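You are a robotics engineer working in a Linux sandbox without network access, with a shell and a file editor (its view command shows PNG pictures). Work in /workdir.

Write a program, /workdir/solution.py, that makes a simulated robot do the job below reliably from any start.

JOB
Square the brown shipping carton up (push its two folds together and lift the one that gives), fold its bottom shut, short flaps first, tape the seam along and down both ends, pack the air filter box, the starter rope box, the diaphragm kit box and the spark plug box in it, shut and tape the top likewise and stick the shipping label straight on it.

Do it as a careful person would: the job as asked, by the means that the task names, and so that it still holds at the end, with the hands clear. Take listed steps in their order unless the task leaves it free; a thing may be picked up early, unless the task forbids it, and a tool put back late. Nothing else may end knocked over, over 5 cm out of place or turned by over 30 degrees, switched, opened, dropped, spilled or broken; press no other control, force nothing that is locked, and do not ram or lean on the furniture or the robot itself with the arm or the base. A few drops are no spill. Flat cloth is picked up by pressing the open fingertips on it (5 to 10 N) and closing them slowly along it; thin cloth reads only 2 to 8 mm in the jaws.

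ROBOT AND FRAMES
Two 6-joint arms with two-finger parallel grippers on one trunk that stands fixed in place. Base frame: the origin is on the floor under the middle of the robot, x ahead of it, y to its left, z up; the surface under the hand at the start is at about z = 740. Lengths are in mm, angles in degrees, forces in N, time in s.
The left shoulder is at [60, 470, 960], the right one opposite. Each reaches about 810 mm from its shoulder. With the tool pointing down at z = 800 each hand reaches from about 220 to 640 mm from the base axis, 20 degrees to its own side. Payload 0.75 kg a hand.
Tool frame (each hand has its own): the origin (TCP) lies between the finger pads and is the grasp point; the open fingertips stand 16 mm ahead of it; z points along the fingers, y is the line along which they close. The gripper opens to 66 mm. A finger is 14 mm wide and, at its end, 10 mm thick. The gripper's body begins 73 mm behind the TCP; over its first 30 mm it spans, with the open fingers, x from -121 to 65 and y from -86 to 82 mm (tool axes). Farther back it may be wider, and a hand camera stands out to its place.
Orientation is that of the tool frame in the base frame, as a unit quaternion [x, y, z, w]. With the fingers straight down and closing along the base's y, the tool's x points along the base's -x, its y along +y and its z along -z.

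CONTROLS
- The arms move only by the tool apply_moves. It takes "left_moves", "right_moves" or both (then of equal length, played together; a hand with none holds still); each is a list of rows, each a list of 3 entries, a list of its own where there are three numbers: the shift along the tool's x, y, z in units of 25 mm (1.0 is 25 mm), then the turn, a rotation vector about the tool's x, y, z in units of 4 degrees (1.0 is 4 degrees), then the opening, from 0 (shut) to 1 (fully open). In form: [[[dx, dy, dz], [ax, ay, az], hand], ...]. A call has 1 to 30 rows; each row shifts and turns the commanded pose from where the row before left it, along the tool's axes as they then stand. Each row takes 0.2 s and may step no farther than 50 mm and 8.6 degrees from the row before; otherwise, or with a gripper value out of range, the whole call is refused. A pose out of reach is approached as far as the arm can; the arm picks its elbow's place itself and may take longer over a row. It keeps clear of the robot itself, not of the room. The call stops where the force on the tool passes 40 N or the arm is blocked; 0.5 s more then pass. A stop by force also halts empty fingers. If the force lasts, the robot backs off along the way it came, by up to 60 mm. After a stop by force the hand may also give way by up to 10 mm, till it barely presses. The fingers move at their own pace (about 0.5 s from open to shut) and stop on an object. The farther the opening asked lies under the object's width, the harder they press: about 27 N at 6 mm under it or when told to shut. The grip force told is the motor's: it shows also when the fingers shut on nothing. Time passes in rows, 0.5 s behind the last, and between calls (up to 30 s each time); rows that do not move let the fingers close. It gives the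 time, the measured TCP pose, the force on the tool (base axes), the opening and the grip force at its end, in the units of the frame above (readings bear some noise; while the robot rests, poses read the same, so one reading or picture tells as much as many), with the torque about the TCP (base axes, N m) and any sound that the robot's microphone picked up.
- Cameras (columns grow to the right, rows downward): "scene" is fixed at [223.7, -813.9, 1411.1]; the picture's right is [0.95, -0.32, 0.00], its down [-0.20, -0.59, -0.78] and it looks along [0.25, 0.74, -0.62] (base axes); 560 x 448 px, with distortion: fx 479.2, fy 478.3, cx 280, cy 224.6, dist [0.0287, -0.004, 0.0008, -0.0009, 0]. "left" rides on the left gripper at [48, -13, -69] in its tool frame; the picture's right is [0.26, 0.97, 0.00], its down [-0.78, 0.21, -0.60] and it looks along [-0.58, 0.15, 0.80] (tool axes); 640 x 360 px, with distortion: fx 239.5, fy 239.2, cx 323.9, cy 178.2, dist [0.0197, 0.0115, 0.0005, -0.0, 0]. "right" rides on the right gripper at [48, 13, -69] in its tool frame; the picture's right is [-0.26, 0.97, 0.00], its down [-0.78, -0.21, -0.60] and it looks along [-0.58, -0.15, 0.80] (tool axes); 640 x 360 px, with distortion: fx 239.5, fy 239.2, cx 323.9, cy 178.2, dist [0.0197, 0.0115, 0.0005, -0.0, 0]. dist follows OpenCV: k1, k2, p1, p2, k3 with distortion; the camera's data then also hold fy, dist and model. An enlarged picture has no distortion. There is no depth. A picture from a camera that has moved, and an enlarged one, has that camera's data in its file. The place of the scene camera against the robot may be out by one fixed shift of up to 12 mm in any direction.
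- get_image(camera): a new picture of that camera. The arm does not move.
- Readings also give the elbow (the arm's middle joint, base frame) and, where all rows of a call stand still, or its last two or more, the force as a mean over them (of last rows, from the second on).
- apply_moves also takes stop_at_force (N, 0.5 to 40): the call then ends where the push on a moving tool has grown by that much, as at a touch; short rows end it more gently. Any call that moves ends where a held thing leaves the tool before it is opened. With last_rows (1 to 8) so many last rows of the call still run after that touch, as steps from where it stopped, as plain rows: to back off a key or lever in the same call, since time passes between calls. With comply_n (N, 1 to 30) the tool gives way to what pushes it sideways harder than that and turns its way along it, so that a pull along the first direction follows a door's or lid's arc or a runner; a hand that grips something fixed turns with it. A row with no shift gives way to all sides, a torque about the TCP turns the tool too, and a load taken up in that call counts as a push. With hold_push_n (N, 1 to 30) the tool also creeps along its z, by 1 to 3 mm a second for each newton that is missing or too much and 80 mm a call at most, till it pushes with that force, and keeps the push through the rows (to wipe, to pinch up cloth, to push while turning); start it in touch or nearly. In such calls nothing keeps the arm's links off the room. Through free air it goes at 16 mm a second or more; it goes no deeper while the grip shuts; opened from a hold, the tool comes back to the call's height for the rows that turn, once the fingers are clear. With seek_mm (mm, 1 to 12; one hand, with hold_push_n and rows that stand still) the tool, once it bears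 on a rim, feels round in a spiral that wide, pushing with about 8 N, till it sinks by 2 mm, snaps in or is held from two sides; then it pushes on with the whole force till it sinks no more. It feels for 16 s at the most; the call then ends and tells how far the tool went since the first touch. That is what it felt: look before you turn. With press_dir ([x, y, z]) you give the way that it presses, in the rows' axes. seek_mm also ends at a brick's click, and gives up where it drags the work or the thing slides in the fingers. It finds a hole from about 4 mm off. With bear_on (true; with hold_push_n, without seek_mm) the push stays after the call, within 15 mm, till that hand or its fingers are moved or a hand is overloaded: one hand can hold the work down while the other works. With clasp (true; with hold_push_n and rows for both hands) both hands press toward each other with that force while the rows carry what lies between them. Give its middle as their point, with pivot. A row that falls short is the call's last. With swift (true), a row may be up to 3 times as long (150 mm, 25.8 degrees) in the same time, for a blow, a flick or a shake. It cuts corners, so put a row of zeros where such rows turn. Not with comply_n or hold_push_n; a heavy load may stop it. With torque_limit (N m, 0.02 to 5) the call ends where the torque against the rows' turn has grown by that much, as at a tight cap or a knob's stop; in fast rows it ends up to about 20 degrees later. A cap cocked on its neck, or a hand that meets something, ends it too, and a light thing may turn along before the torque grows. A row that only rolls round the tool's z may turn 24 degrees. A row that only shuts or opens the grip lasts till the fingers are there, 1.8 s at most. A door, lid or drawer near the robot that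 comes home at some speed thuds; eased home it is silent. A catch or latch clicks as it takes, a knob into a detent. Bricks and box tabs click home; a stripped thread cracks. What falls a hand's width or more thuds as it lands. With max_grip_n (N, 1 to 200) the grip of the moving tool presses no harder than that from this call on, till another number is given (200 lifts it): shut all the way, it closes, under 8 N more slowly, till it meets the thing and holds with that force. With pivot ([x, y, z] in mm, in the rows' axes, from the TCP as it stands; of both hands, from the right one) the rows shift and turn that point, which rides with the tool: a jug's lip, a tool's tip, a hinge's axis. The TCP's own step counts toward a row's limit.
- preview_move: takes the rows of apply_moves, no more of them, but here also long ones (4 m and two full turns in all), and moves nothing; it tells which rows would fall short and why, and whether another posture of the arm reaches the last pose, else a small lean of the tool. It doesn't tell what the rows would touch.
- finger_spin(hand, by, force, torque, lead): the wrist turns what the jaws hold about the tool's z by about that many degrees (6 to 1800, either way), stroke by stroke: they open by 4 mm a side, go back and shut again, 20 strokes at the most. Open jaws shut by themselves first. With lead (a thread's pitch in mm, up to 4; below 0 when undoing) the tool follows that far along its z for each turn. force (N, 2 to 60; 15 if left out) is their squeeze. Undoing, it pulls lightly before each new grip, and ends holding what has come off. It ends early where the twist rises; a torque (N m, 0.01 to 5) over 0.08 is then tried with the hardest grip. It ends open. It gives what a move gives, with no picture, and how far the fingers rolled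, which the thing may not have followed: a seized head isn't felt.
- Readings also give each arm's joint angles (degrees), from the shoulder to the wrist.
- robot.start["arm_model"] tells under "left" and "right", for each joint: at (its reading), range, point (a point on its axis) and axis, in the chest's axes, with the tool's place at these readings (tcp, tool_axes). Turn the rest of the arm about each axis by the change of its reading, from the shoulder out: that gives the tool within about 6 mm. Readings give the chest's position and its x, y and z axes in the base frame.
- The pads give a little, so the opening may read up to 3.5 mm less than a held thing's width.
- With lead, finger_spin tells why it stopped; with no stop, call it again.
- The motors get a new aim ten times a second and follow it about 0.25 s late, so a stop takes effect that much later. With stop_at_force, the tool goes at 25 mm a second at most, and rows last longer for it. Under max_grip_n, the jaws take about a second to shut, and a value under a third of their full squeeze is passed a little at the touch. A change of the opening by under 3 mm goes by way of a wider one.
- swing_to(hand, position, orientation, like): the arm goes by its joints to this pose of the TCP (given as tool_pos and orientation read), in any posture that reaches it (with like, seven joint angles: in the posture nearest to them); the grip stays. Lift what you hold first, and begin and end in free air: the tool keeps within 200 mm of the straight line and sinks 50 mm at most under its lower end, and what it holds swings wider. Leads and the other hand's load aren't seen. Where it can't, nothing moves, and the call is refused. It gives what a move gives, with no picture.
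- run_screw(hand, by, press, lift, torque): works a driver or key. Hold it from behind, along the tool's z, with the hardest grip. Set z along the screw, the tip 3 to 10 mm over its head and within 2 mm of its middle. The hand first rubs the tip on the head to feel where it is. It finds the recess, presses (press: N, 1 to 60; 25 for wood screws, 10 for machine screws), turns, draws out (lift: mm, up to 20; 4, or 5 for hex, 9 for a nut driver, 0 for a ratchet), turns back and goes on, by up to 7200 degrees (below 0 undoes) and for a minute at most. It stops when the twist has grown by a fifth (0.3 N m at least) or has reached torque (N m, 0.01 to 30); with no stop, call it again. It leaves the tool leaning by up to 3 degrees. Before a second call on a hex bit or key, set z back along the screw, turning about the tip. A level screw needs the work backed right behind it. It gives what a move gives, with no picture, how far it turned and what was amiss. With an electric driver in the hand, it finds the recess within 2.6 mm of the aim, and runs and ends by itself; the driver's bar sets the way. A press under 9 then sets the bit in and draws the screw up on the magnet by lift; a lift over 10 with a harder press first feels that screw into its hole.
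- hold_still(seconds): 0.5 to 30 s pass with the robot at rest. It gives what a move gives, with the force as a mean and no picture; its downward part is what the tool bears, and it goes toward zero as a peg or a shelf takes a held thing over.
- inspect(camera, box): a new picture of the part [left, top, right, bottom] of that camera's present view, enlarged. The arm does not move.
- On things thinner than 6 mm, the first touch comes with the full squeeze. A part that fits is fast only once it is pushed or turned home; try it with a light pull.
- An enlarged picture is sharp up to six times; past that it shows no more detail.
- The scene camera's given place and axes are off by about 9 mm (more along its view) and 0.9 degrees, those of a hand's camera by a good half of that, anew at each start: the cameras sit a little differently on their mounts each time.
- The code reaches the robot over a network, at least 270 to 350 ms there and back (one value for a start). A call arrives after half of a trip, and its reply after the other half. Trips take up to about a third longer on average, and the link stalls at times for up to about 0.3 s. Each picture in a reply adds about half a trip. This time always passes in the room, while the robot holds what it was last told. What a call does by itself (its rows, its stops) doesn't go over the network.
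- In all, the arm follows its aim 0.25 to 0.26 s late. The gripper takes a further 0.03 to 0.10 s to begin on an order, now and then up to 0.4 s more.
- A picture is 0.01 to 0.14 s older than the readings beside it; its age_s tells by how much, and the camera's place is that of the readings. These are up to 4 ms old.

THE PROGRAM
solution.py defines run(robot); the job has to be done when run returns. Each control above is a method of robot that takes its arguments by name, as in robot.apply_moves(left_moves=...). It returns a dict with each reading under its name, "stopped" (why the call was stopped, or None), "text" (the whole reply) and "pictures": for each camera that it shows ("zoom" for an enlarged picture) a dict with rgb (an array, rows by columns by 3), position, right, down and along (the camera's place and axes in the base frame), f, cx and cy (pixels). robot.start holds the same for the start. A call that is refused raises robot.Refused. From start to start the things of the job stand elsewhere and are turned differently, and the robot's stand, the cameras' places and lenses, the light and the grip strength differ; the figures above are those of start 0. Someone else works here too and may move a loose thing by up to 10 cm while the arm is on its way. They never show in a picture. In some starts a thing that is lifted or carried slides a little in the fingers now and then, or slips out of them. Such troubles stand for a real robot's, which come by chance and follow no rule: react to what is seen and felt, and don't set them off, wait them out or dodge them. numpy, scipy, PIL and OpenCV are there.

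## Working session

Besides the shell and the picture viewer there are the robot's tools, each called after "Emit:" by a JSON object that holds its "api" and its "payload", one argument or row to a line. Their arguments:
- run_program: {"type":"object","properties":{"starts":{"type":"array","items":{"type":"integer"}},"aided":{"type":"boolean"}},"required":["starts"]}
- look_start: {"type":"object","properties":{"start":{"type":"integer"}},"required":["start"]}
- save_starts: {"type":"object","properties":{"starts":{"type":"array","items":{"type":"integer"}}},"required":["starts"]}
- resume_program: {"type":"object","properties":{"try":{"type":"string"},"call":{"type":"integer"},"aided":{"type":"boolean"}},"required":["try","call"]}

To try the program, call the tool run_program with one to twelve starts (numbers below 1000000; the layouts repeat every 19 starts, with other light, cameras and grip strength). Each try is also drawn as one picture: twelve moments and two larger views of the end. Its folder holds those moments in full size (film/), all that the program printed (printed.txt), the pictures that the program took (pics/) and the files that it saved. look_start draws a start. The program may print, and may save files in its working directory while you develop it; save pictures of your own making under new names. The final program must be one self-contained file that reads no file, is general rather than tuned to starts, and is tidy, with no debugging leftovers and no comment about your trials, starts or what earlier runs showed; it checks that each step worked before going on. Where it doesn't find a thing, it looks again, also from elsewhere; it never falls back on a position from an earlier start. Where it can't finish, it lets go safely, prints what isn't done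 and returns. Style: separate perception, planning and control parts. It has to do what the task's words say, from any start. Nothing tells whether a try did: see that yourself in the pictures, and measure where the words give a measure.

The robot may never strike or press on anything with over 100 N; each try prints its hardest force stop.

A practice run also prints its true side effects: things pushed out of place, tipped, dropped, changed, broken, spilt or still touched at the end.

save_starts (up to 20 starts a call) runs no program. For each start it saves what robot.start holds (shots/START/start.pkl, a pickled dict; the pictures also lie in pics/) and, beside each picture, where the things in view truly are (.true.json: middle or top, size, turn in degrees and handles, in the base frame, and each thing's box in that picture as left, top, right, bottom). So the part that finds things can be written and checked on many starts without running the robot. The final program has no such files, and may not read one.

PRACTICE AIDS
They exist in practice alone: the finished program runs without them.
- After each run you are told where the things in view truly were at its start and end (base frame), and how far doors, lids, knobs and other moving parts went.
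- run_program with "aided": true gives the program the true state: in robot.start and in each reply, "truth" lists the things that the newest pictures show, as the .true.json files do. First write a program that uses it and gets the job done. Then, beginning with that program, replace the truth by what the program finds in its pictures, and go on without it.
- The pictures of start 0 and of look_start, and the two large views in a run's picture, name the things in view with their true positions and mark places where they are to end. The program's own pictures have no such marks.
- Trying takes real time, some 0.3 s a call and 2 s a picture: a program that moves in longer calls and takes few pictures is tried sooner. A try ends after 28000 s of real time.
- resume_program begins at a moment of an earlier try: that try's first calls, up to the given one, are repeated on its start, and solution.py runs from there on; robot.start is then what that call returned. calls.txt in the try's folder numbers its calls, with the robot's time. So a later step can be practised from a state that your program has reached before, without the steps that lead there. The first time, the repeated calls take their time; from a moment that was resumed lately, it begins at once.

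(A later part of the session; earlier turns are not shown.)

```bash
cd /workdir; cat src/f_job.py
```

```text
# ======================================================================================
# The job: getting about and looking
# ======================================================================================

class Bench:
    """What is known of the things on the table, and how the hands get about and look at them."""

    def __init__(self, rig):
        self.rig = rig
        self.table = self.flat = self.carton = self.gun = self.label = None
        self.board, self.boxes, self.tumbled = [], {}, set()

    def blocks(self, *without):
        """Blocks for all things but the named ones."""
        blocks = {name: [box] for name, box in self.boxes.items()}
        blocks["board"] = self.board if self.table else UNSEEN
        if self.flat:
            blocks["flat"] = [(self.flat @ FLAT_BLOCK[0], FLAT_BLOCK[1])]
        if self.carton:
            blocks["carton"] = list(self.carton.panels().values())
        blocks["gun"] = self.gun_blocks()
        if self.label:
            blocks["feeder"] = [(self.label @ Pose(FEEDER), FEEDER_HALF), (self.label, LABEL_HALF)]
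        return [block for name in blocks if name not in without for block in blocks[name]]

    def gun_blocks(self):
        return [(self.gun @ pose, half) for pose, half in GUN_BLOCKS] if self.gun else []

    def space(self, *without, arms=False):
        return Space(self.blocks(*without), self.rig.arms.values() if arms else ())

    def go(self, hand, goal, opening=None, like=UPRIGHT_WRIST):
        """Takes a hand through free space to a pose or a posture."""
        arm = self.rig.arms[hand]
        posture = arm.solve(goal, like) if isinstance(goal, Pose) else goal
        if posture is None:
            raise Failure(f"the {hand} hand cannot reach {goal.pos.round()}")
        track = route(arm, posture, self.space(arms=True), opening=max(arm.opening, opening or 0))
        if track is None:
            raise Failure(f"the {hand} hand has no free way to {arm.pose_at(posture).pos.round()}")
        arm.trim = np.zeros(6)
        self.rig.travel(hand, track, opening)

    def rest(self, *hands):
        for hand in hands:
            if np.abs(self.rig.arms[hand].aim - rest_posture(hand)).max() > 5:
                self.go(hand, rest_posture(hand))

    def look_at(self, hand, target, distance, dip=55, turn=0):
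        """The hand's picture of the target, or None if it has no free place to take it from."""
        azimuth = bearing(target - shoulder(hand)) + turn
        posture = viewpoint(self.rig.arms[hand], target, distance, azimuth, dip, self.space(arms=True))
        if posture is None:
            return None
        self.go(hand, posture, FULL_OPENING)
        return self.rig.look(hand)

    def search(self, what, find, targets, hands, distance):
        """Looks at the targets from one place after another, till find makes something of a picture."""
        for (dip, turn, farther), target, hand in itertools.product(VIEWPOINTS, targets, hands):
            view = self.look_at(hand, target, farther * distance, dip, turn)
            found = view and find(view)
            if found:
                return found
        raise Failure(f"{what} was not found")

    def calibrate_arms(self):
        """Finds the flat carton, and from many pictures of it how the arms and cameras truly lie."""
        rig, views = self.rig, []
        self.rest(*HANDS)
        flat = self.search("the flat carton", find_flat, [vec(400, -70, TABLE)], ("right", "left"), 420)
        self.rest("left")
        for hand in ("right", "left"):
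            for posture in calibration_postures(rig.arms[hand], flat @ (FLAT_MIDDLE, 0, 5)):
                self.go(hand, posture)
                views.append(rig.look(hand))
            self.rest(hand)
        calibrations, flat, shares = calibrate(views, flat)
        if any(sum(share > 0.15 for view, share in zip(views, shares) if view.hand == hand) < 5 for hand in HANDS):
            raise Failure("the pictures of the flat carton do not agree")
        for hand in HANDS:
            rig.arms[hand].set_calibration(calibrations[hand])
        for view in views:
            view.pose = calibrations[view.hand].camera(view.told, view.read, view.joints)
        self.flat, self.views = flat, views

    def survey(self):
        """Finds the boxes, the label, the tape gun, the board and the bare table."""
        lefts = [vec(330, 450, TABLE), vec(480, 320, TABLE), vec(600, 80, TABLE)]
        rights = [vec(620, -200, TABLE), self.flat.pos + (70, -400, 0)]
        views = [self.look_at("left", target, 370, 62) for target in lefts]
        self.rest("left")
        views += [self.look_at("right", target, 370, 55) for target in rights]
        self.rest("right")
        views = [view for view in views if view]

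        def nearest(find, place=lambda found: found.pos):
            """What find gives for the picture that was taken nearest to the thing."""
            for pictures in (views, self.views):
                found = [(np.linalg.norm(place(thing) - view.pose.pos), thing) for view in pictures for thing in [find(view)] if thing]
                if found:
                    return min(found, key=lambda pair: pair[0])[1]
            return None

        self.label = nearest(find_label) or self.search("the label", find_label, rights, ("right",), 330)
        self.gun = nearest(find_gun) or self.search("the tape gun", find_gun, rights[::-1], ("right",), 330)
        for name in BOXES:
            find = functools.partial(find_box, name=name, others=self.gun_blocks())
            self.boxes[name] = nearest(find, lambda box: box[0].pos) or self.search(f"the {name}", find, lefts[::-1], ("left",), 300)
        self.table = TableMap(views + self.views)
        self.bare = self.table.usable(self.blocks("board", "gun", "feeder"))
        self.board = self.table.board(self.blocks("board"))

    def see_box(self, name, view=None):
        """Finds a box again near where it was. Given a picture, it looks elsewhere only if that shows it gone."""
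        before, half = self.boxes[name]
        find = functools.partial(find_box, name=name, near=before.pos, tumbled=name in self.tumbled, others=self.gun_blocks())
        found = view and find(view)
        if found or not view or gone_from(view, [before @ corners(half)]):
            pose, half = found or self.search(f"the {name}", find, [before.pos], ("left",), 260)
            self.boxes[name] = on_table(*pose.pos[:2], before.yaw + wrap(pose.yaw - before.yaw, 180), pose.pos[2]), half

    def see_flat(self):
        def find(view):
            rough = refine_flat([view], self.flat) or find_flat(view)
            return rough and refine_flat([view], rough)

        self.flat = self.search("the flat carton", find, [self.flat @ (FLAT_MIDDLE, 0, 0)], ("right", "left"), 380)

    def see_carton(self, hands=HANDS, guesses=None, shear=2.0):
        """Finds the carton again, and gives the pictures."""
        views = []
        for dip, turn, farther in VIEWPOINTS[:3]:
            views += filter(None, [self.look_at(hand, self.carton.pose.pos, 370 * farther, dip - 12, turn) for hand in hands])
            found = views and find_carton(views, guesses or [self.carton], shear)
            if found:
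                self.carton = found
                return views
        raise Failure("the carton was not found")

    def see_gun(self):
        self.gun = self.search("the tape gun", functools.partial(find_gun, near=self.gun), [self.gun.pos], ("right",), 270)

    def expect_carton(self, *hands):
        """Makes sure, from where the hands are, that the carton has not been moved."""
        if any(gone_from(self.rig.look(hand), self.carton.parts()) for hand in hands):
            raise Failure("the carton is no longer where it was")


# ======================================================================================
# The job: its steps
# ======================================================================================

CLASP_FORCE, FOLD_FORCE, HOLD_FORCE, WALL_FORCE, SEAM_FORCE, SLIDE_FORCE, DAB_FORCE = 12.0, 5.0, 16.0, 6.0, 8.0, 6.0, 6.0


class Job(Bench):
    """The steps of the job. Each begins by looking, so that it can be tried again after a mishap."""

    def __init__(self, rig):
        super().__init__(rig)
        self.gun_home = self.gun_in_hand = self.box_in_hand = self.label_roll = None
        self.overbend = OVERBEND
        self.piles = {1: FLOOR, -1: FLOOR}

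    def holds(self, hand, width):
        return -4.5 < self.rig.arms[hand].width - width < 3

    # ---- Boxes ----

    def take_box(self, name, choose):
        """Lifts a box with the left hand, by the grip that choose gives for it as it lies. False if it has none."""
        rig, arm = self.rig, self.rig.left
        if self.box_in_hand:
            self.put_box_down()
        for _ in range(4):
            chosen = choose(self.boxes[name])
            if chosen is None:
                return False
            grip, posture = chosen
            self.go("left", posture, FULL_OPENING)
            rig.settle("left")
            self.see_box(name, rig.look("left"))
            pose, half = self.boxes[name]
            if max(np.divide(arm.goal.gap((pose @ grip).advanced(-75)), (15, 12))) < 1:
                break
        else:
            raise Failure(f"the {name} is not where the hand comes for it")
        rig.move(left=[(pose @ grip).advanced(-30)], openings={"left": box_opening(half)})
        rig.settle("left")
        rig.move(left=[pose @ grip], step=10)
        rig.grip("left", 0)
        if not self.holds("left", 2 * half[1]):
            raise Failure(f"the {name} was missed")
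        del self.boxes[name]
        self.box_in_hand, arm.load = (name, half, grip), grip.inv() @ corners(half)
        rig.move(left=[(pose @ grip).shifted(55 * UP)])
        return True

    def let_box_go(self, opening):
        if not self.holds("left", 2 * self.box_in_hand[1][1]):
            raise Failure(f"the {self.box_in_hand[0]} has slipped")
        self.rig.grip("left", opening)
        self.box_in_hand, self.rig.left.load = None, ()

    def put_box_down(self, keep_free=()):
        """Puts the held box on bare table, outside those blocks."""
        rig, (name, half, grip) = self.rig, self.box_in_hand
        free = self.bare & ~self.table.covered_by([*keep_free, WORK_ZONE], 12)
        pose = (plan_parking(rig.left, half, grip, self.table, free, self.space()) or
                plan_parking(rig.left, half, grip, self.table, self.bare, self.space()))
        if pose is None:
            raise Failure(f"there is no room to put the {name} down")
        self.go("left", (pose @ grip).shifted(55 * UP))
        rig.move(left=[(pose @ grip).shifted(12 * UP)])
        rig.settle("left")
        rig.move(left=[pose @ grip], step=5)
        self.let_box_go(box_opening(half))
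        self.boxes[name] = pose, half
        rig.move(left=[(pose @ grip).shifted(55 * UP)])

    def drag_box(self, name):
        """Draws a box that is too far for a grip toward the left arm, with a fingertip on its top."""
        rig = self.rig
        self.see_box(name)
        pose, half = self.boxes[name]
        plan = plan_drag(rig.arms, self.boxes[name], self.space(name))
        if plan is None:
            raise Failure(f"no hand can get at the {name}")
        hand, lean, shift = plan
        start, end = (dragging(hand, pose.pos + half[2] * UP + by, lean) for by in (0, shift))
        self.rest(*(other for other in HANDS if other != hand))
        self.go(hand, start.shifted(40 * UP), 0)
        rig.move(**{hand: [start.shifted(10 * UP)]})
        rig.settle(hand)
        press = -SLIDE_FORCE * UP
        rig.move(**{hand: [start, (start, press), (end, press + 0.4 * SLIDE_FORCE * unit(shift)), end, end.shifted(40 * UP)]},
                 step=8, partly=True)
        self.boxes[name] = pose.shifted(shift), half
        self.rest("right")
        self.see_box(name)

    def park_box(self, name, keep_free=()):
        """Puts a box where it is out of the way and the left hand can take it upright."""
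        def choose(box):
            return next(box_grips(self.rig.left, box, self.space(name, "flat"), ANY_LEAN), None)

        for _ in range(4):
            if self.take_box(name, choose):
                return self.put_box_down(keep_free)
            self.drag_box(name)
        raise Failure(f"the {name} stays out of reach")

    def clear_boxes(self):
        """Moves the boxes that lie in the carton's way, or too far to be packed from there; the nearest first."""
        place = plan_raising(self.rig.arms, self.flat, self.space("flat", *BOXES)) or self.flat
        keep_free = [(place @ BRACING_LANE[0], BRACING_LANE[1])] + [(pose @ FLAT_BLOCK[0], FLAT_BLOCK[1] + 12) for pose in (self.flat, place)]
        zones = Space([(pose, half + (0, 0, 100)) for pose, half in [*keep_free, WORK_ZONE]])
        names = sorted(self.boxes, key=lambda name: np.linalg.norm(self.boxes[name][0].pos - shoulder("left")))
        far = [name for name in names if not any(box_grips(self.rig.left, self.boxes[name], self.space(name)))]
        for name in names:
            pose, half = self.boxes[name]
            hinders = any(pose.gap(self.boxes[other][0])[0] < 220 for other in far if names.index(other) >= names.index(name))
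            if hinders or zones.off(footprint(pose, half)).min() < 2:
                self.park_box(name, keep_free)

    def pack(self, name):
        rig, arm = self.rig, self.rig.left
        if name in self.tumbled and self.is_packed(name):
            self.boxes.pop(name, None)
            return
        self.see_carton(("right",))
        at, end = self.carton.standing, PILE_END[name]

        def over(half):
            drop = at @ packing_pose(half, end, self.piles[end])
            return Pose((*drop.pos[:2], at.pos[2] + 150 + half[2]), drop.rot)

        def choose(box):
            there = arm.solve(over(box[1]), UPRIGHT_WRIST, room=-90)
            return min(box_grips(arm, box, self.space(name)), key=lambda pair: np.abs(pair[1] - there).sum(), default=None)

        if not self.take_box(name, choose):
            self.park_box(name)
            if not self.take_box(name, choose):
                raise Failure(f"the {name} cannot be taken upright")
        half = self.box_in_hand[1]
        if self.piles[end] + 2 * half[2] > SHORT_HINGE - CARD:
            end = -end
        drop = at @ packing_pose(half, end, self.piles[end])
        self.go("left", over(half))
        self.expect_carton("right")
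        rig.move(left=[drop.shifted(45 * UP)])
        rig.settle("left")
        rig.move(left=[drop], step=10)
        self.let_box_go(FULL_OPENING)
        self.piles[end] += 2 * half[2] + 2
        rig.move(left=[over(half).shifted(-15 * UP)])
        if not (box_in_carton(rig.look("left"), name, self.carton) or self.is_packed(name)):
            self.lose_box(name, half)
            raise Failure(f"the {name} is not in the carton")
< truncated lines 304-437 >
....carry(x, y, yaw, roll)):
            raise Failure("the hands cannot carry the carton to its place")

    def bring_to_seal(self, roll):
        """Stands the carton where both arms reach for shutting and taping it."""
        spot = plan_sealing(self.rig.arms, roll, self.carton.flaps, self.space("carton"))
        if spot is None:
            raise Failure("there is no room to tape the carton")
        aim = vec(*spot)
        for _ in range(4):
            at = self.carton.standing
            if abs(self.carton.roll) == roll and all(can_seal(self.rig.arms, at @ drift) for drift in SEALING_DRIFTS):
                return
            self.bring(*aim, roll)
            aim -= 0.6 * np.clip(vec(*self.carton.pose.pos[:2], self.carton.pose.yaw) - spot, -12, 12)
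        raise Failure("the carton does not come to stand where it can be taped")

    def turn_upright(self):
        """Turns the carton over in two quarter turns, and ends where it is packed."""
        self.see_carton()
        if abs(self.carton.roll) == 180:
            self.bring(*TURNING_SPOT, -90)
        self.bring(*PACKING_SPOT, 0)

    # ---- Flaps ----

    def shut_short_flaps(self):
        """Both hands fold the short flaps; the left one stays and holds them."""
        rig, at = self.rig, self.carton.standing
        self.go("left", at @ folding_left(-18).shifted(35 * UP), FULL_OPENING)
        self.go("right", at @ folding_right(-18).shifted(35 * UP), 0)
        rig.settle(*HANDS)
        self.expect_carton("left")
        angles = range(-18, 103, 10)
        rig.move(left=[at @ folding_left(a) for a in angles], right=[at @ folding_right(a) for a in angles], step=12)
        rig.move(left=[at @ holding_short(18)], step=5)
        rig.move(right=[at @ folding_right(102).shifted(by) for by in (vec(20, 0, 20), vec(110, 0, 70))], step=15)
        self.carton.set_upper(left=100.0, right=100.0)

    def shut_long_flaps(self):
        """The right hand folds the near flap, then the left the far one, and it stays and holds both."""
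        rig, at, flaps = self.rig, self.carton.standing, self.carton.upper_flaps()

        def stroke(folding, out, first, force):
            pushes = [(a, min(1, (a - first) / 15) * (-out * cosd(a - 10) - UP * sind(a - 10))) for a in np.linspace(first, 90, 14)]
            return [(at @ folding(a), FOLD_FORCE * at.rot @ way) for a, way in pushes] + [(at @ folding(90), -force * UP)]

        first = min(self.carton.flaps[flaps["near"]], 0) - 18
        self.go("right", at @ folding_near(first).shifted(-25 * Y), FULL_OPENING, vec(70, 30, 70, -39, 70, 0))
        rig.move(right=stroke(folding_near, -Y, first, 12), step=12)
        self.carton.set_upper(left=90.0, right=90.0, near=90.0)
        first = min(self.carton.flaps[flaps["far"]], 0) - 18
        rig.move(left=[at @ holding_short(-20), at @ holding_short(-70).shifted(-40 * X), at @ holding_short(-100).shifted(-90 * X)], step=15)
        rig.move(left=[at @ folding_far(first).shifted(vec(-40, 10, 60)), at @ folding_far(first).shifted(vec(-40, 10, 0))],
                 openings={"left": STRADDLE})
        rig.move(left=stroke(folding_far, Y, first, HOLD_FORCE), step=12)
        self.carton.set_upper(far=90.0)
        rig.move(right=[at @ folding_near(90).shifted(by) for by in (vec(0, -10, 10), vec(0, -50, 60))], step=15)

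    def spread_long_flaps(self):
        """Bends both long flaps outward, so that a hand can reach into the carton."""
        rig, at = self.rig, self.carton.standing
        for hand in HANDS:
            self.go(hand, at @ spreading(hand, 15).shifted(50 * UP), 0)
        rig.settle(*HANDS)
        angles = [*range(15, -91, -10), -80, -60, -40]
        rig.move(**{hand: [at @ spreading(hand, a) for a in angles] for hand in HANDS}, step=12)
        rig.move(**{hand: [at @ spreading(hand, -15).shifted(50 * UP)] for hand in HANDS})
        self.carton.set_upper(near=-35.0, far=-35.0)

    # ---- Tape ----

    def take_gun(self):
        rig, arm = self.rig, self.rig.right
        for _ in range(3):
            self.see_gun()
            grip = self.gun @ GUN_GRIP
            self.go("right", grip.advanced(-70), FULL_OPENING)
            rig.settle("right")
            if not gone_from(rig.look("right"), [self.gun @ part for part in gun_reds()]):
                break
        rig.move(right=[grip], step=15)
        rig.grip("right", 0, rows=5)
        if not self.holds("right", 2 * HANDLE_HALF[1]):
            raise Failure("the tape gun's handle was missed")
        self.gun_in_hand, self.gun_home, self.gun = GUN_GRIP.inv(), self.gun, None
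        arm.contact, arm.load = self.gun_in_hand @ ROLLER, self.gun_in_hand @ gun_points()
        arm.weight = self.gun_in_hand @ GUN_MASS_CENTRE, GUN_WEIGHT
        rig.move(right=[grip.shifted(30 * UP)], step=10)
        rig.move(right=[grip.shifted(110 * UP)])

    def forget_gun(self, place):
        arm = self.rig.right
        arm.contact, arm.load, arm.weight = TIP * UP, (), None
        self.gun, self.gun_in_hand = place, None

    def put_gun_back(self):
        rig, place = self.rig, self.gun_home @ self.gun_in_hand.inv()
        self.go("right", place.shifted(90 * UP))
        rig.settle("right")
        rig.move(right=[place.shifted(15 * UP)])
        rig.move(right=[place], step=4)
        self.forget_gun(self.gun_home)
        rig.grip("right", 50)
        rig.move(right=[place.advanced(-70)])

    def tape_seam(self):
        """Rolls one strip up the right wall, along the seam and down the left wall, and cuts it."""
        rig, arm, at = self.rig, self.rig.right, self.carton.standing
        plan = plan_taping(arm, at, self.gun_in_hand)
        if plan is None:
            raise Failure("the tape gun cannot reach round the carton")
        first, (skew, last) = FIRST_TILT, plan

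        def key(x, z, tilt, skew=0.0, push=np.zeros(3)):
            return at @ gun_at(x, z, tilt, skew) @ self.gun_in_hand.inv(), at.rot @ push

        def roller():
            return at.inv() @ arm.touch

        side, lid = ROLLER_SIDE, ROLLER_LID
        low, press = LID - TAPE_LEG, -WALL_FORCE * X
        self.go("right", key(side + 30, low + 25, first, skew)[0], like=TAPING_START)
        rig.move(right=[key(side + 18, low, first, skew)])
        rig.settle("right")
        rig.move(right=[key(side, low, first, skew), key(side, low, first, skew, press)], step=5)
        wall = roller()[0]
        rig.move(right=[key(wall, low, first, skew, press), key(wall, LID - 5, first, skew, press)], step=6)

        press = -SEAM_FORCE * UP
        rig.move(right=[key(side, LID, first, skew, -1.5 * X), key(side - 4, lid + 6, first + 5, skew), key(END - 15, lid + 3, -8, skew / 2)], step=6)
        rig.move(right=[key(END - 17, lid - 3, -8, skew / 2), key(END - 22, lid - 3, -8, skew / 2, press)], step=6)
        top = roller()[2]
        rig.move(right=[key(END - 24, top, -8, skew / 2, press), key(30, top, 0, 0, press)], step=8)
        if roller()[0] > 80:
            raise Failure("the tape gun is stuck on the carton")
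        rig.move(left=[at @ folding_far(90).shifted(15 * UP), at @ holding_aside().shifted(20 * UP)], openings={"left": 0})
        rig.move(left=[(at @ holding_aside(), -4 * UP), (at @ holding_aside(), -HOLD_FORCE * UP)], step=6)
        rig.move(right=[key(-END + 35, top, 22, 0, press)], step=8)
        top = roller()[2]
        rig.move(right=[key(-END, top, 32, 0, press), key(-side + 2, top - 2, last - 8, 0, press / 3), key(-side, top - 16, last - 2)], step=6, turn=4)

        press = WALL_FORCE * X
        rig.move(right=[key(-side + 6, top - 18, last), key(-side + 8, top - 18, last, 0, press)], step=6)
        wall, low = roller()[0] - 4, top - ROLLER_RADIUS - TAPE_LEG
        rig.move(right=[key(wall, top - 20, last, 0, press), key(wall, low, last, 0, press)], step=6, partly=True)
        rig.move(right=[arm.goal, arm.goal.shifted(at.rot @ (-10 * X))], step=4, partly=True)
        rig.move(left=[at @ holding_aside().shifted(by) for by in (vec(0, 0, 0), vec(0, 8, 10), vec(-15, 45, 45))], step=12)
        self.rest("left")
        way = [arm.aim] + gun_exit(arm.aim)
        rig.play({"right": [q for a, b in zip(way, way[1:]) for q in joint_line("right", a, b, step=25)]})

    def check_tape(self):
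        views, at = self.see_carton(), self.carton.standing
        stretches = {"seam": (np.linspace((-100, 0, LID), (100, 0, LID), 21), UP),
                     "left end": (np.linspace((-END, 0, LID - 8), (-END, 0, LID - 26), 7), -X),
                     "right end": (np.linspace((END, 0, LID - 8), (END, 0, LID - 26), 7), X)}
        for name, (points, normal) in stretches.items():
            share = tape_share(views, at @ points, at.rot @ normal, at.rot @ Y)
            if share is not None and share < 0.5:
                raise Failure(f"the tape is missing on the {name}")

    def seal(self, roll):
        """Shuts and tapes the end that is up when the carton is rolled so."""
        self.see_carton()
        self.bring_to_seal(roll)
        self.shut_short_flaps()
        self.shut_long_flaps()
        self.see_carton(("right",))
        self.take_gun()
        self.tape_seam()
        self.put_gun_back()
        self.check_tape()

    # ---- The label ----

    def peel_label(self):
        rig, arm = self.rig, self.rig.right
        self.rest("left")
        self.label = self.search("the label", functools.partial(find_label, near=self.label.pos), [self.label.pos], ("right",), 250)
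        plan = plan_pinch(arm, self.label, self.space("feeder"))
        if plan is None:
            raise Failure("the right hand cannot reach the label")
        roll, posture = plan
        path = peeling(self.label, roll)
        self.go("right", path[0].advanced(-40), 50, like=posture)
        rig.settle("right")
        rig.move(right=path[:1], step=8)
        rig.grip("right", 0, rows=5)
        self.label_roll, arm.load = roll, HELD_LABEL
        rig.move(right=path[1:-1], step=5)
        rig.move(right=path[-1:], step=10)

    def dab(self, places, lane=LABEL_LANE, stay=False):
        """The left hand presses the label on at these places along the lid."""
        at, press, keys = self.carton.standing, -DAB_FORCE * UP, []
        for x in places:
            up, down = at @ dabbing(x, 7, lane), at @ dabbing(x, 0, lane)
            keys += [up, up, down, (down, press), (down, press), down, up]
        self.rig.move(left=keys[:-2] if stay else keys)

    def lay_label(self):
        """The right hand lays the label along the lid, and the left one presses it on and takes it over."""
        rig, at = self.rig, self.carton.standing

        def held(*places):
            return [at @ laying(self.label_roll, x, height) for x, height in places]

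        self.go("left", at @ dabbing(-130, 70), 40)
        self.go("right", held((35, 100))[0], like=rig.right.aim)
        rig.settle("right")
        self.expect_carton("left")
        rig.move(right=held((35, 66), (47, 45), (56, 18)), step=6)
        rig.move(left=[at @ dabbing(-48, 25)])
        rig.settle("left")
        self.dab((-48, -37, -26, -15, 5), stay=True)
        rig.grip("right", 10, rows=3)
        self.label_roll, rig.right.load, retreat = None, (), held((70, 18), (95, 22), (140, 70))
        rig.move(right=retreat[:2], step=5)
        rig.move(right=retreat[2:])
        rig.move(left=[at @ dabbing(5), at @ dabbing(5, 7), at @ dabbing(10, 20)])
        self.dab(range(16, 53, 9))
        rig.move(left=[at @ dabbing(40, 30), at @ dabbing(-100, 90)], step=10)

    def stick_label(self):
        self.see_carton()
        if np.abs(vec(*self.carton.pose.pos[:2], self.carton.pose.yaw) - LABELLING_SPOT).max() > 20:
            self.bring(*LABELLING_SPOT, 0)
        self.peel_label()
        self.lay_label()

    def check_label(self):
        self.see_carton()
        at = self.carton.standing
        lid = at @ (LID * UP)
        label = self.search("the label on the carton", functools.partial(find_label, near=lid, level=lid[2] + 2), [lid], HANDS, 280)
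        if abs(wrap(label.yaw - at.yaw, 90)) > 6:
            raise Failure("the label is askew")

    # ---- Mishaps ----

    def recover(self):
        """Gets both hands clear after a mishap, with what they hold put down."""
        rig = self.rig
        if self.box_in_hand and not self.holds("left", 2 * self.box_in_hand[1][1]):
            self.lose_box(*self.box_in_hand[:2])
        if self.gun_in_hand and not self.holds("right", 2 * HANDLE_HALF[1]):
            self.forget_gun(self.gun_home)
        held = {"left": self.box_in_hand, "right": self.gun_in_hand or self.label_roll}
        for hand, arm in rig.arms.items():
            with contextlib.suppress(Failure):
                if not held[hand]:
                    arm.contact = TIP * UP
                    rig.grip(hand, min(max(arm.opening, arm.width + 8), FULL_OPENING), rows=2)
                if self.space().clearance(arm, arm.aim) < 25:
                    back = arm.goal.advanced(-15).shifted(10 * UP)
                    rig.move(**{hand: [back, back.shifted(50 * UP)]}, step=10, partly=True)
        if self.box_in_hand:
            self.put_box_down()
        self.rest("left")
        if self.gun_in_hand:
            self.put_gun_back()
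        self.rest("right")

    def persist(self, step, tries=3):
        """Does a step, and after a mishap gets clear and tries it again."""
        for tries_left in reversed(range(tries)):
            try:
                return step()
            except Failure as failure:
                print(f"Mishap: {failure}.")
                with contextlib.suppress(Failure):
                    self.recover()
                if not tries_left:
                    raise

    def steps(self):
        """The job's steps in their order, each with what it gets done."""
        return [("calibrating the arms", self.calibrate_arms),
                ("finding the things", self.survey),
                ("making room", self.clear_boxes),
                ("squaring the carton up", self.square_up),
                ("shutting and taping the bottom", functools.partial(self.seal, 180)),
                ("turning the carton upright", self.turn_upright),
                ("opening the top wide", self.spread_long_flaps),
                *((f"packing the {name}", functools.partial(self.pack, name)) for name in BOXES),
                ("shutting and taping the top", functools.partial(self.seal, 0)),
                ("sticking the label on", self.stick_label),
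                ("checking the label", self.check_label),
                ("getting the hands clear", functools.partial(self.rest, *HANDS))]


def run(robot):
    job = Job(Rig(robot))
    steps = job.steps()
    for k, (_, step) in enumerate(steps):
        try:
            job.persist(step)
        except Failure:
            print("Not done: " + "; ".join(name for name, _ in steps[k:]) + ".")
            return
    print("Done: the carton is packed, taped and labelled.")
```

```bash
cd /workdir; sed -n 300,440p src/f_job.py
```

```text
        rig.move(left=[over(half).shifted(-15 * UP)])
        if not (box_in_carton(rig.look("left"), name, self.carton) or self.is_packed(name)):
            self.lose_box(name, half)
            raise Failure(f"the {name} is not in the carton")

    def is_packed(self, name):
        views = (self.look_at(hand, self.carton.pose.pos, 300, 80) for hand in ("left",))
        return any(view and box_in_carton(view, name, self.carton) for view in views)

    def lose_box(self, name, half):
        """Notes that a box has fallen from the left hand, so that it is looked for under it."""
        self.boxes[name] = on_table(*self.rig.left.pose.pos[:2], z=TABLE + half[2]), half
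        self.tumbled.add(name)
        self.box_in_hand, self.rig.left.load = None, ()

    # ---- Squaring up ----

    def slide_flat(self, place):
        """Both open hands press on the flat carton and slide it to that place."""
        rig, press = self.rig, -SLIDE_FORCE * UP
        for hand in HANDS:
            self.go(hand, (self.flat @ sliding(hand)).shifted(45 * UP), BRACE_OPENING)
        rig.settle(*HANDS)
        pull = 0.4 * SLIDE_FORCE * unit(place.pos - self.flat.pos + 1e-6 * UP)
        starts, ends = ({hand: flat @ sliding(hand) for hand in HANDS} for flat in (self.flat, place))
        rig.move(**{hand: [starts[hand], (starts[hand], press), (starts[hand], press + pull), (ends[hand], press + pull), ends[hand],
                           ends[hand].shifted(45 * UP)] for hand in HANDS}, step=8, turn=2)
        self.flat = place

    def place_flat(self):
        """Gets the flat carton to where there is room to raise it."""
        for tries_left in (2, 1, 0):
            self.see_flat()
            space = self.space("flat")
            if self.flat.pos[0] > 355 and raising_room(self.rig.arms, self.flat, space) > (10 if tries_left == 2 else 4):
                return
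            place = plan_raising(self.rig.arms, self.flat, space)
            if place is None or not tries_left:
                raise Failure("there is no room to raise the carton")
            self.slide_flat(place)

    def press_folds(self, front, *stages, step=20.0, lean=26.0):
        """Moves both hands on the lying carton. A stage is its corner angle, the force between the
        folds, the downward force of the left and of the right hand, and how far both stand back."""
        stations = {"left": [], "right": []}
        for corner, squeeze, left_down, right_down, back in stages:
            across = squeeze * front.rot @ unit((HALF_LENGTH + HALF_WIDTH * cosd(corner), 0, HALF_WIDTH * sind(corner)))
            stations["left"].append((front @ bracing(corner, back), across * (1, 1, 0) - left_down * UP))
            stations["right"].append((front @ raising(corner, back, lean), -across - right_down * UP))
        self.rig.left.contact = LOWER_TIP if stages[0][0] <= 55 else UPPER_TIP
        self.rig.move(**stations, step=step)
        return np.linalg.norm(self.rig.left.touch - self.rig.right.touch)

    def reach_folds(self, front, corner, back):
        self.go("left", (front @ bracing(corner, back)).shifted(50 * UP), BRACE_OPENING)
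        self.go("right", (front @ raising(corner, back)).shifted(50 * UP), 0)
        self.rig.settle(*HANDS)

    def lift_fold(self):
        """Pushes the two folds together and lifts the right one till the carton has begun to open."""
        front = self.flat
        self.reach_folds(front, 0, 6)
        if any(gone_from(self.rig.look(hand), [front @ FLAT_BLOCK[0] @ corners(FLAT_BLOCK[1])]) for hand in HANDS):
            raise Failure("the flat carton is no longer where it was")
        for lean, force in ((26, 18), (32, 20), (22, 22)):
            self.press_folds(front, (0, 0, 0, 0, 6), (0, 0, 4, 3, 6), lean=lean, step=12)
            span = self.press_folds(front, (0, force / 2, 5, 3, 0), (0, force, 5, 2, 0), (0, force, 5, 2, 0), lean=lean)
            change = self.press_folds(front, (0, force, 5, 0, 0), (12, force, 5, 0, 0), (16, 14, 5, 0, 0), (20, 14, 5, 0, 0), lean=lean, step=7) - span
            if -18 < change < -4.5:
                self.flat, self.carton = None, Carton.lying(front, 20)
                return
            self.press_folds(front, (20, 4, 4, 0, 0), (2, 4, 4, 0, 0), (0, 0, 0, 0, 6), lean=lean, step=7)
        raise Failure("the carton's fold does not lift")

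    def bend_past_square(self):
        """With both hands on the carton, raises it so far past square that it springs back to square."""
        front, first, last = self.carton.front, self.carton.corner, self.overbend
        stages = [(corner, np.interp(corner, (20, 32, 44, 56), (12, 8, 5, 4)), np.interp(corner, (20, 32, 44, 56), (5, 4, 2, 0)), 0, 0)
                  for corner in np.linspace(first, last, int(last - first) // 4 + 1)[1:]]
        for _, part in itertools.groupby(stages, key=lambda stage: stage[0] <= 55):
            self.press_folds(front, *part)
        self.carton = Carton.lying(front, 86)
        self.press_folds(front, *[(corner, 0, 0, 0, 0) for corner in np.linspace(last, 95, 14)])
        self.rig.move(left=[front @ bracing(95, 15)], right=[front @ raising(95, 45)], step=3)
        self.rig.left.contact = TIP * UP
        self.see_carton(shear=15)

    def square_up(self):
        if self.carton:
            self.see_carton(guesses=[Carton.lying(self.carton.front, corner) for corner in (2, 20, 40, 60, 86)], shear=15)
            if self.carton.corner < 10:
                self.flat, self.carton = self.carton.front, None
        if self.flat:
            self.place_flat()
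            self.lift_fold()
            self.bend_past_square()
        for _ in range(3):
            front, corner = self.carton.front, self.carton.corner
            if corner >= SQUARE:
                return
            self.overbend = min(self.overbend + min(89 - corner, 8), MOST_OVERBEND)
            self.reach_folds(front, corner, 20)
            self.press_folds(front, (corner, 0, 0, 0, 20), (corner, 0, 0, 0, 0), step=8)
            self.bend_past_square()
        if self.carton.corner < SQUARE - 5:
            raise Failure("the carton springs back")

    # ---- Carrying the carton ----

    def carry(self, x, y, yaw, roll):
        """Clasps the carton by its end walls and sets it down at that place, rolled so. False if the arms cannot."""
        rig, carton = self.rig, self.carton
        goal = Carton.resting(x, y, yaw, roll, carton.flaps)
        path = carry_path(carton, goal.pose)
        plans = {hand: plan_clasp(rig.arms[hand], carton, path, self.space("carton")) for hand in HANDS}
        if None in plans.values():
            return False

        def stations(poses, back=0.0, force=0.0):
            return {hand: [(pose @ hold.shifted(-back * SIDE[hand] * X), SIDE[hand] * force * pose.rot[:, 0]) for pose in poses]
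                    for hand, (hold, _) in plans.items()}

        for hand, (_, posture) in plans.items():
            self.go(hand, posture, CLASP_OPENING)
        rig.settle(*HANDS)
        self.expect_carton(*HANDS)
        rig.move(**stations([carton.pose], 2), step=10)
        rig.move(**stations([carton.pose] * 2, 0, CLASP_FORCE))
        self.carton = carton.moved(goal.pose)
        rig.move(**stations(path, 0, CLASP_FORCE))
        rig.move(**stations([goal.pose], 2))
        rig.move(**stations([goal.pose], 30), step=10)
        self.see_carton()
        return True

    def bring(self, x, y, yaw, roll):
        """Carries the carton to that place, if need be by way of one that is easy for both arms."""
        if not (self.carry(x, y, yaw, roll) or self.carry(*EASY_SPOT, self.carton.roll) and self.carry(x, y, yaw, roll)):
            raise Failure("the hands cannot carry the carton to its place")

    def bring_to_seal(self, roll):
```

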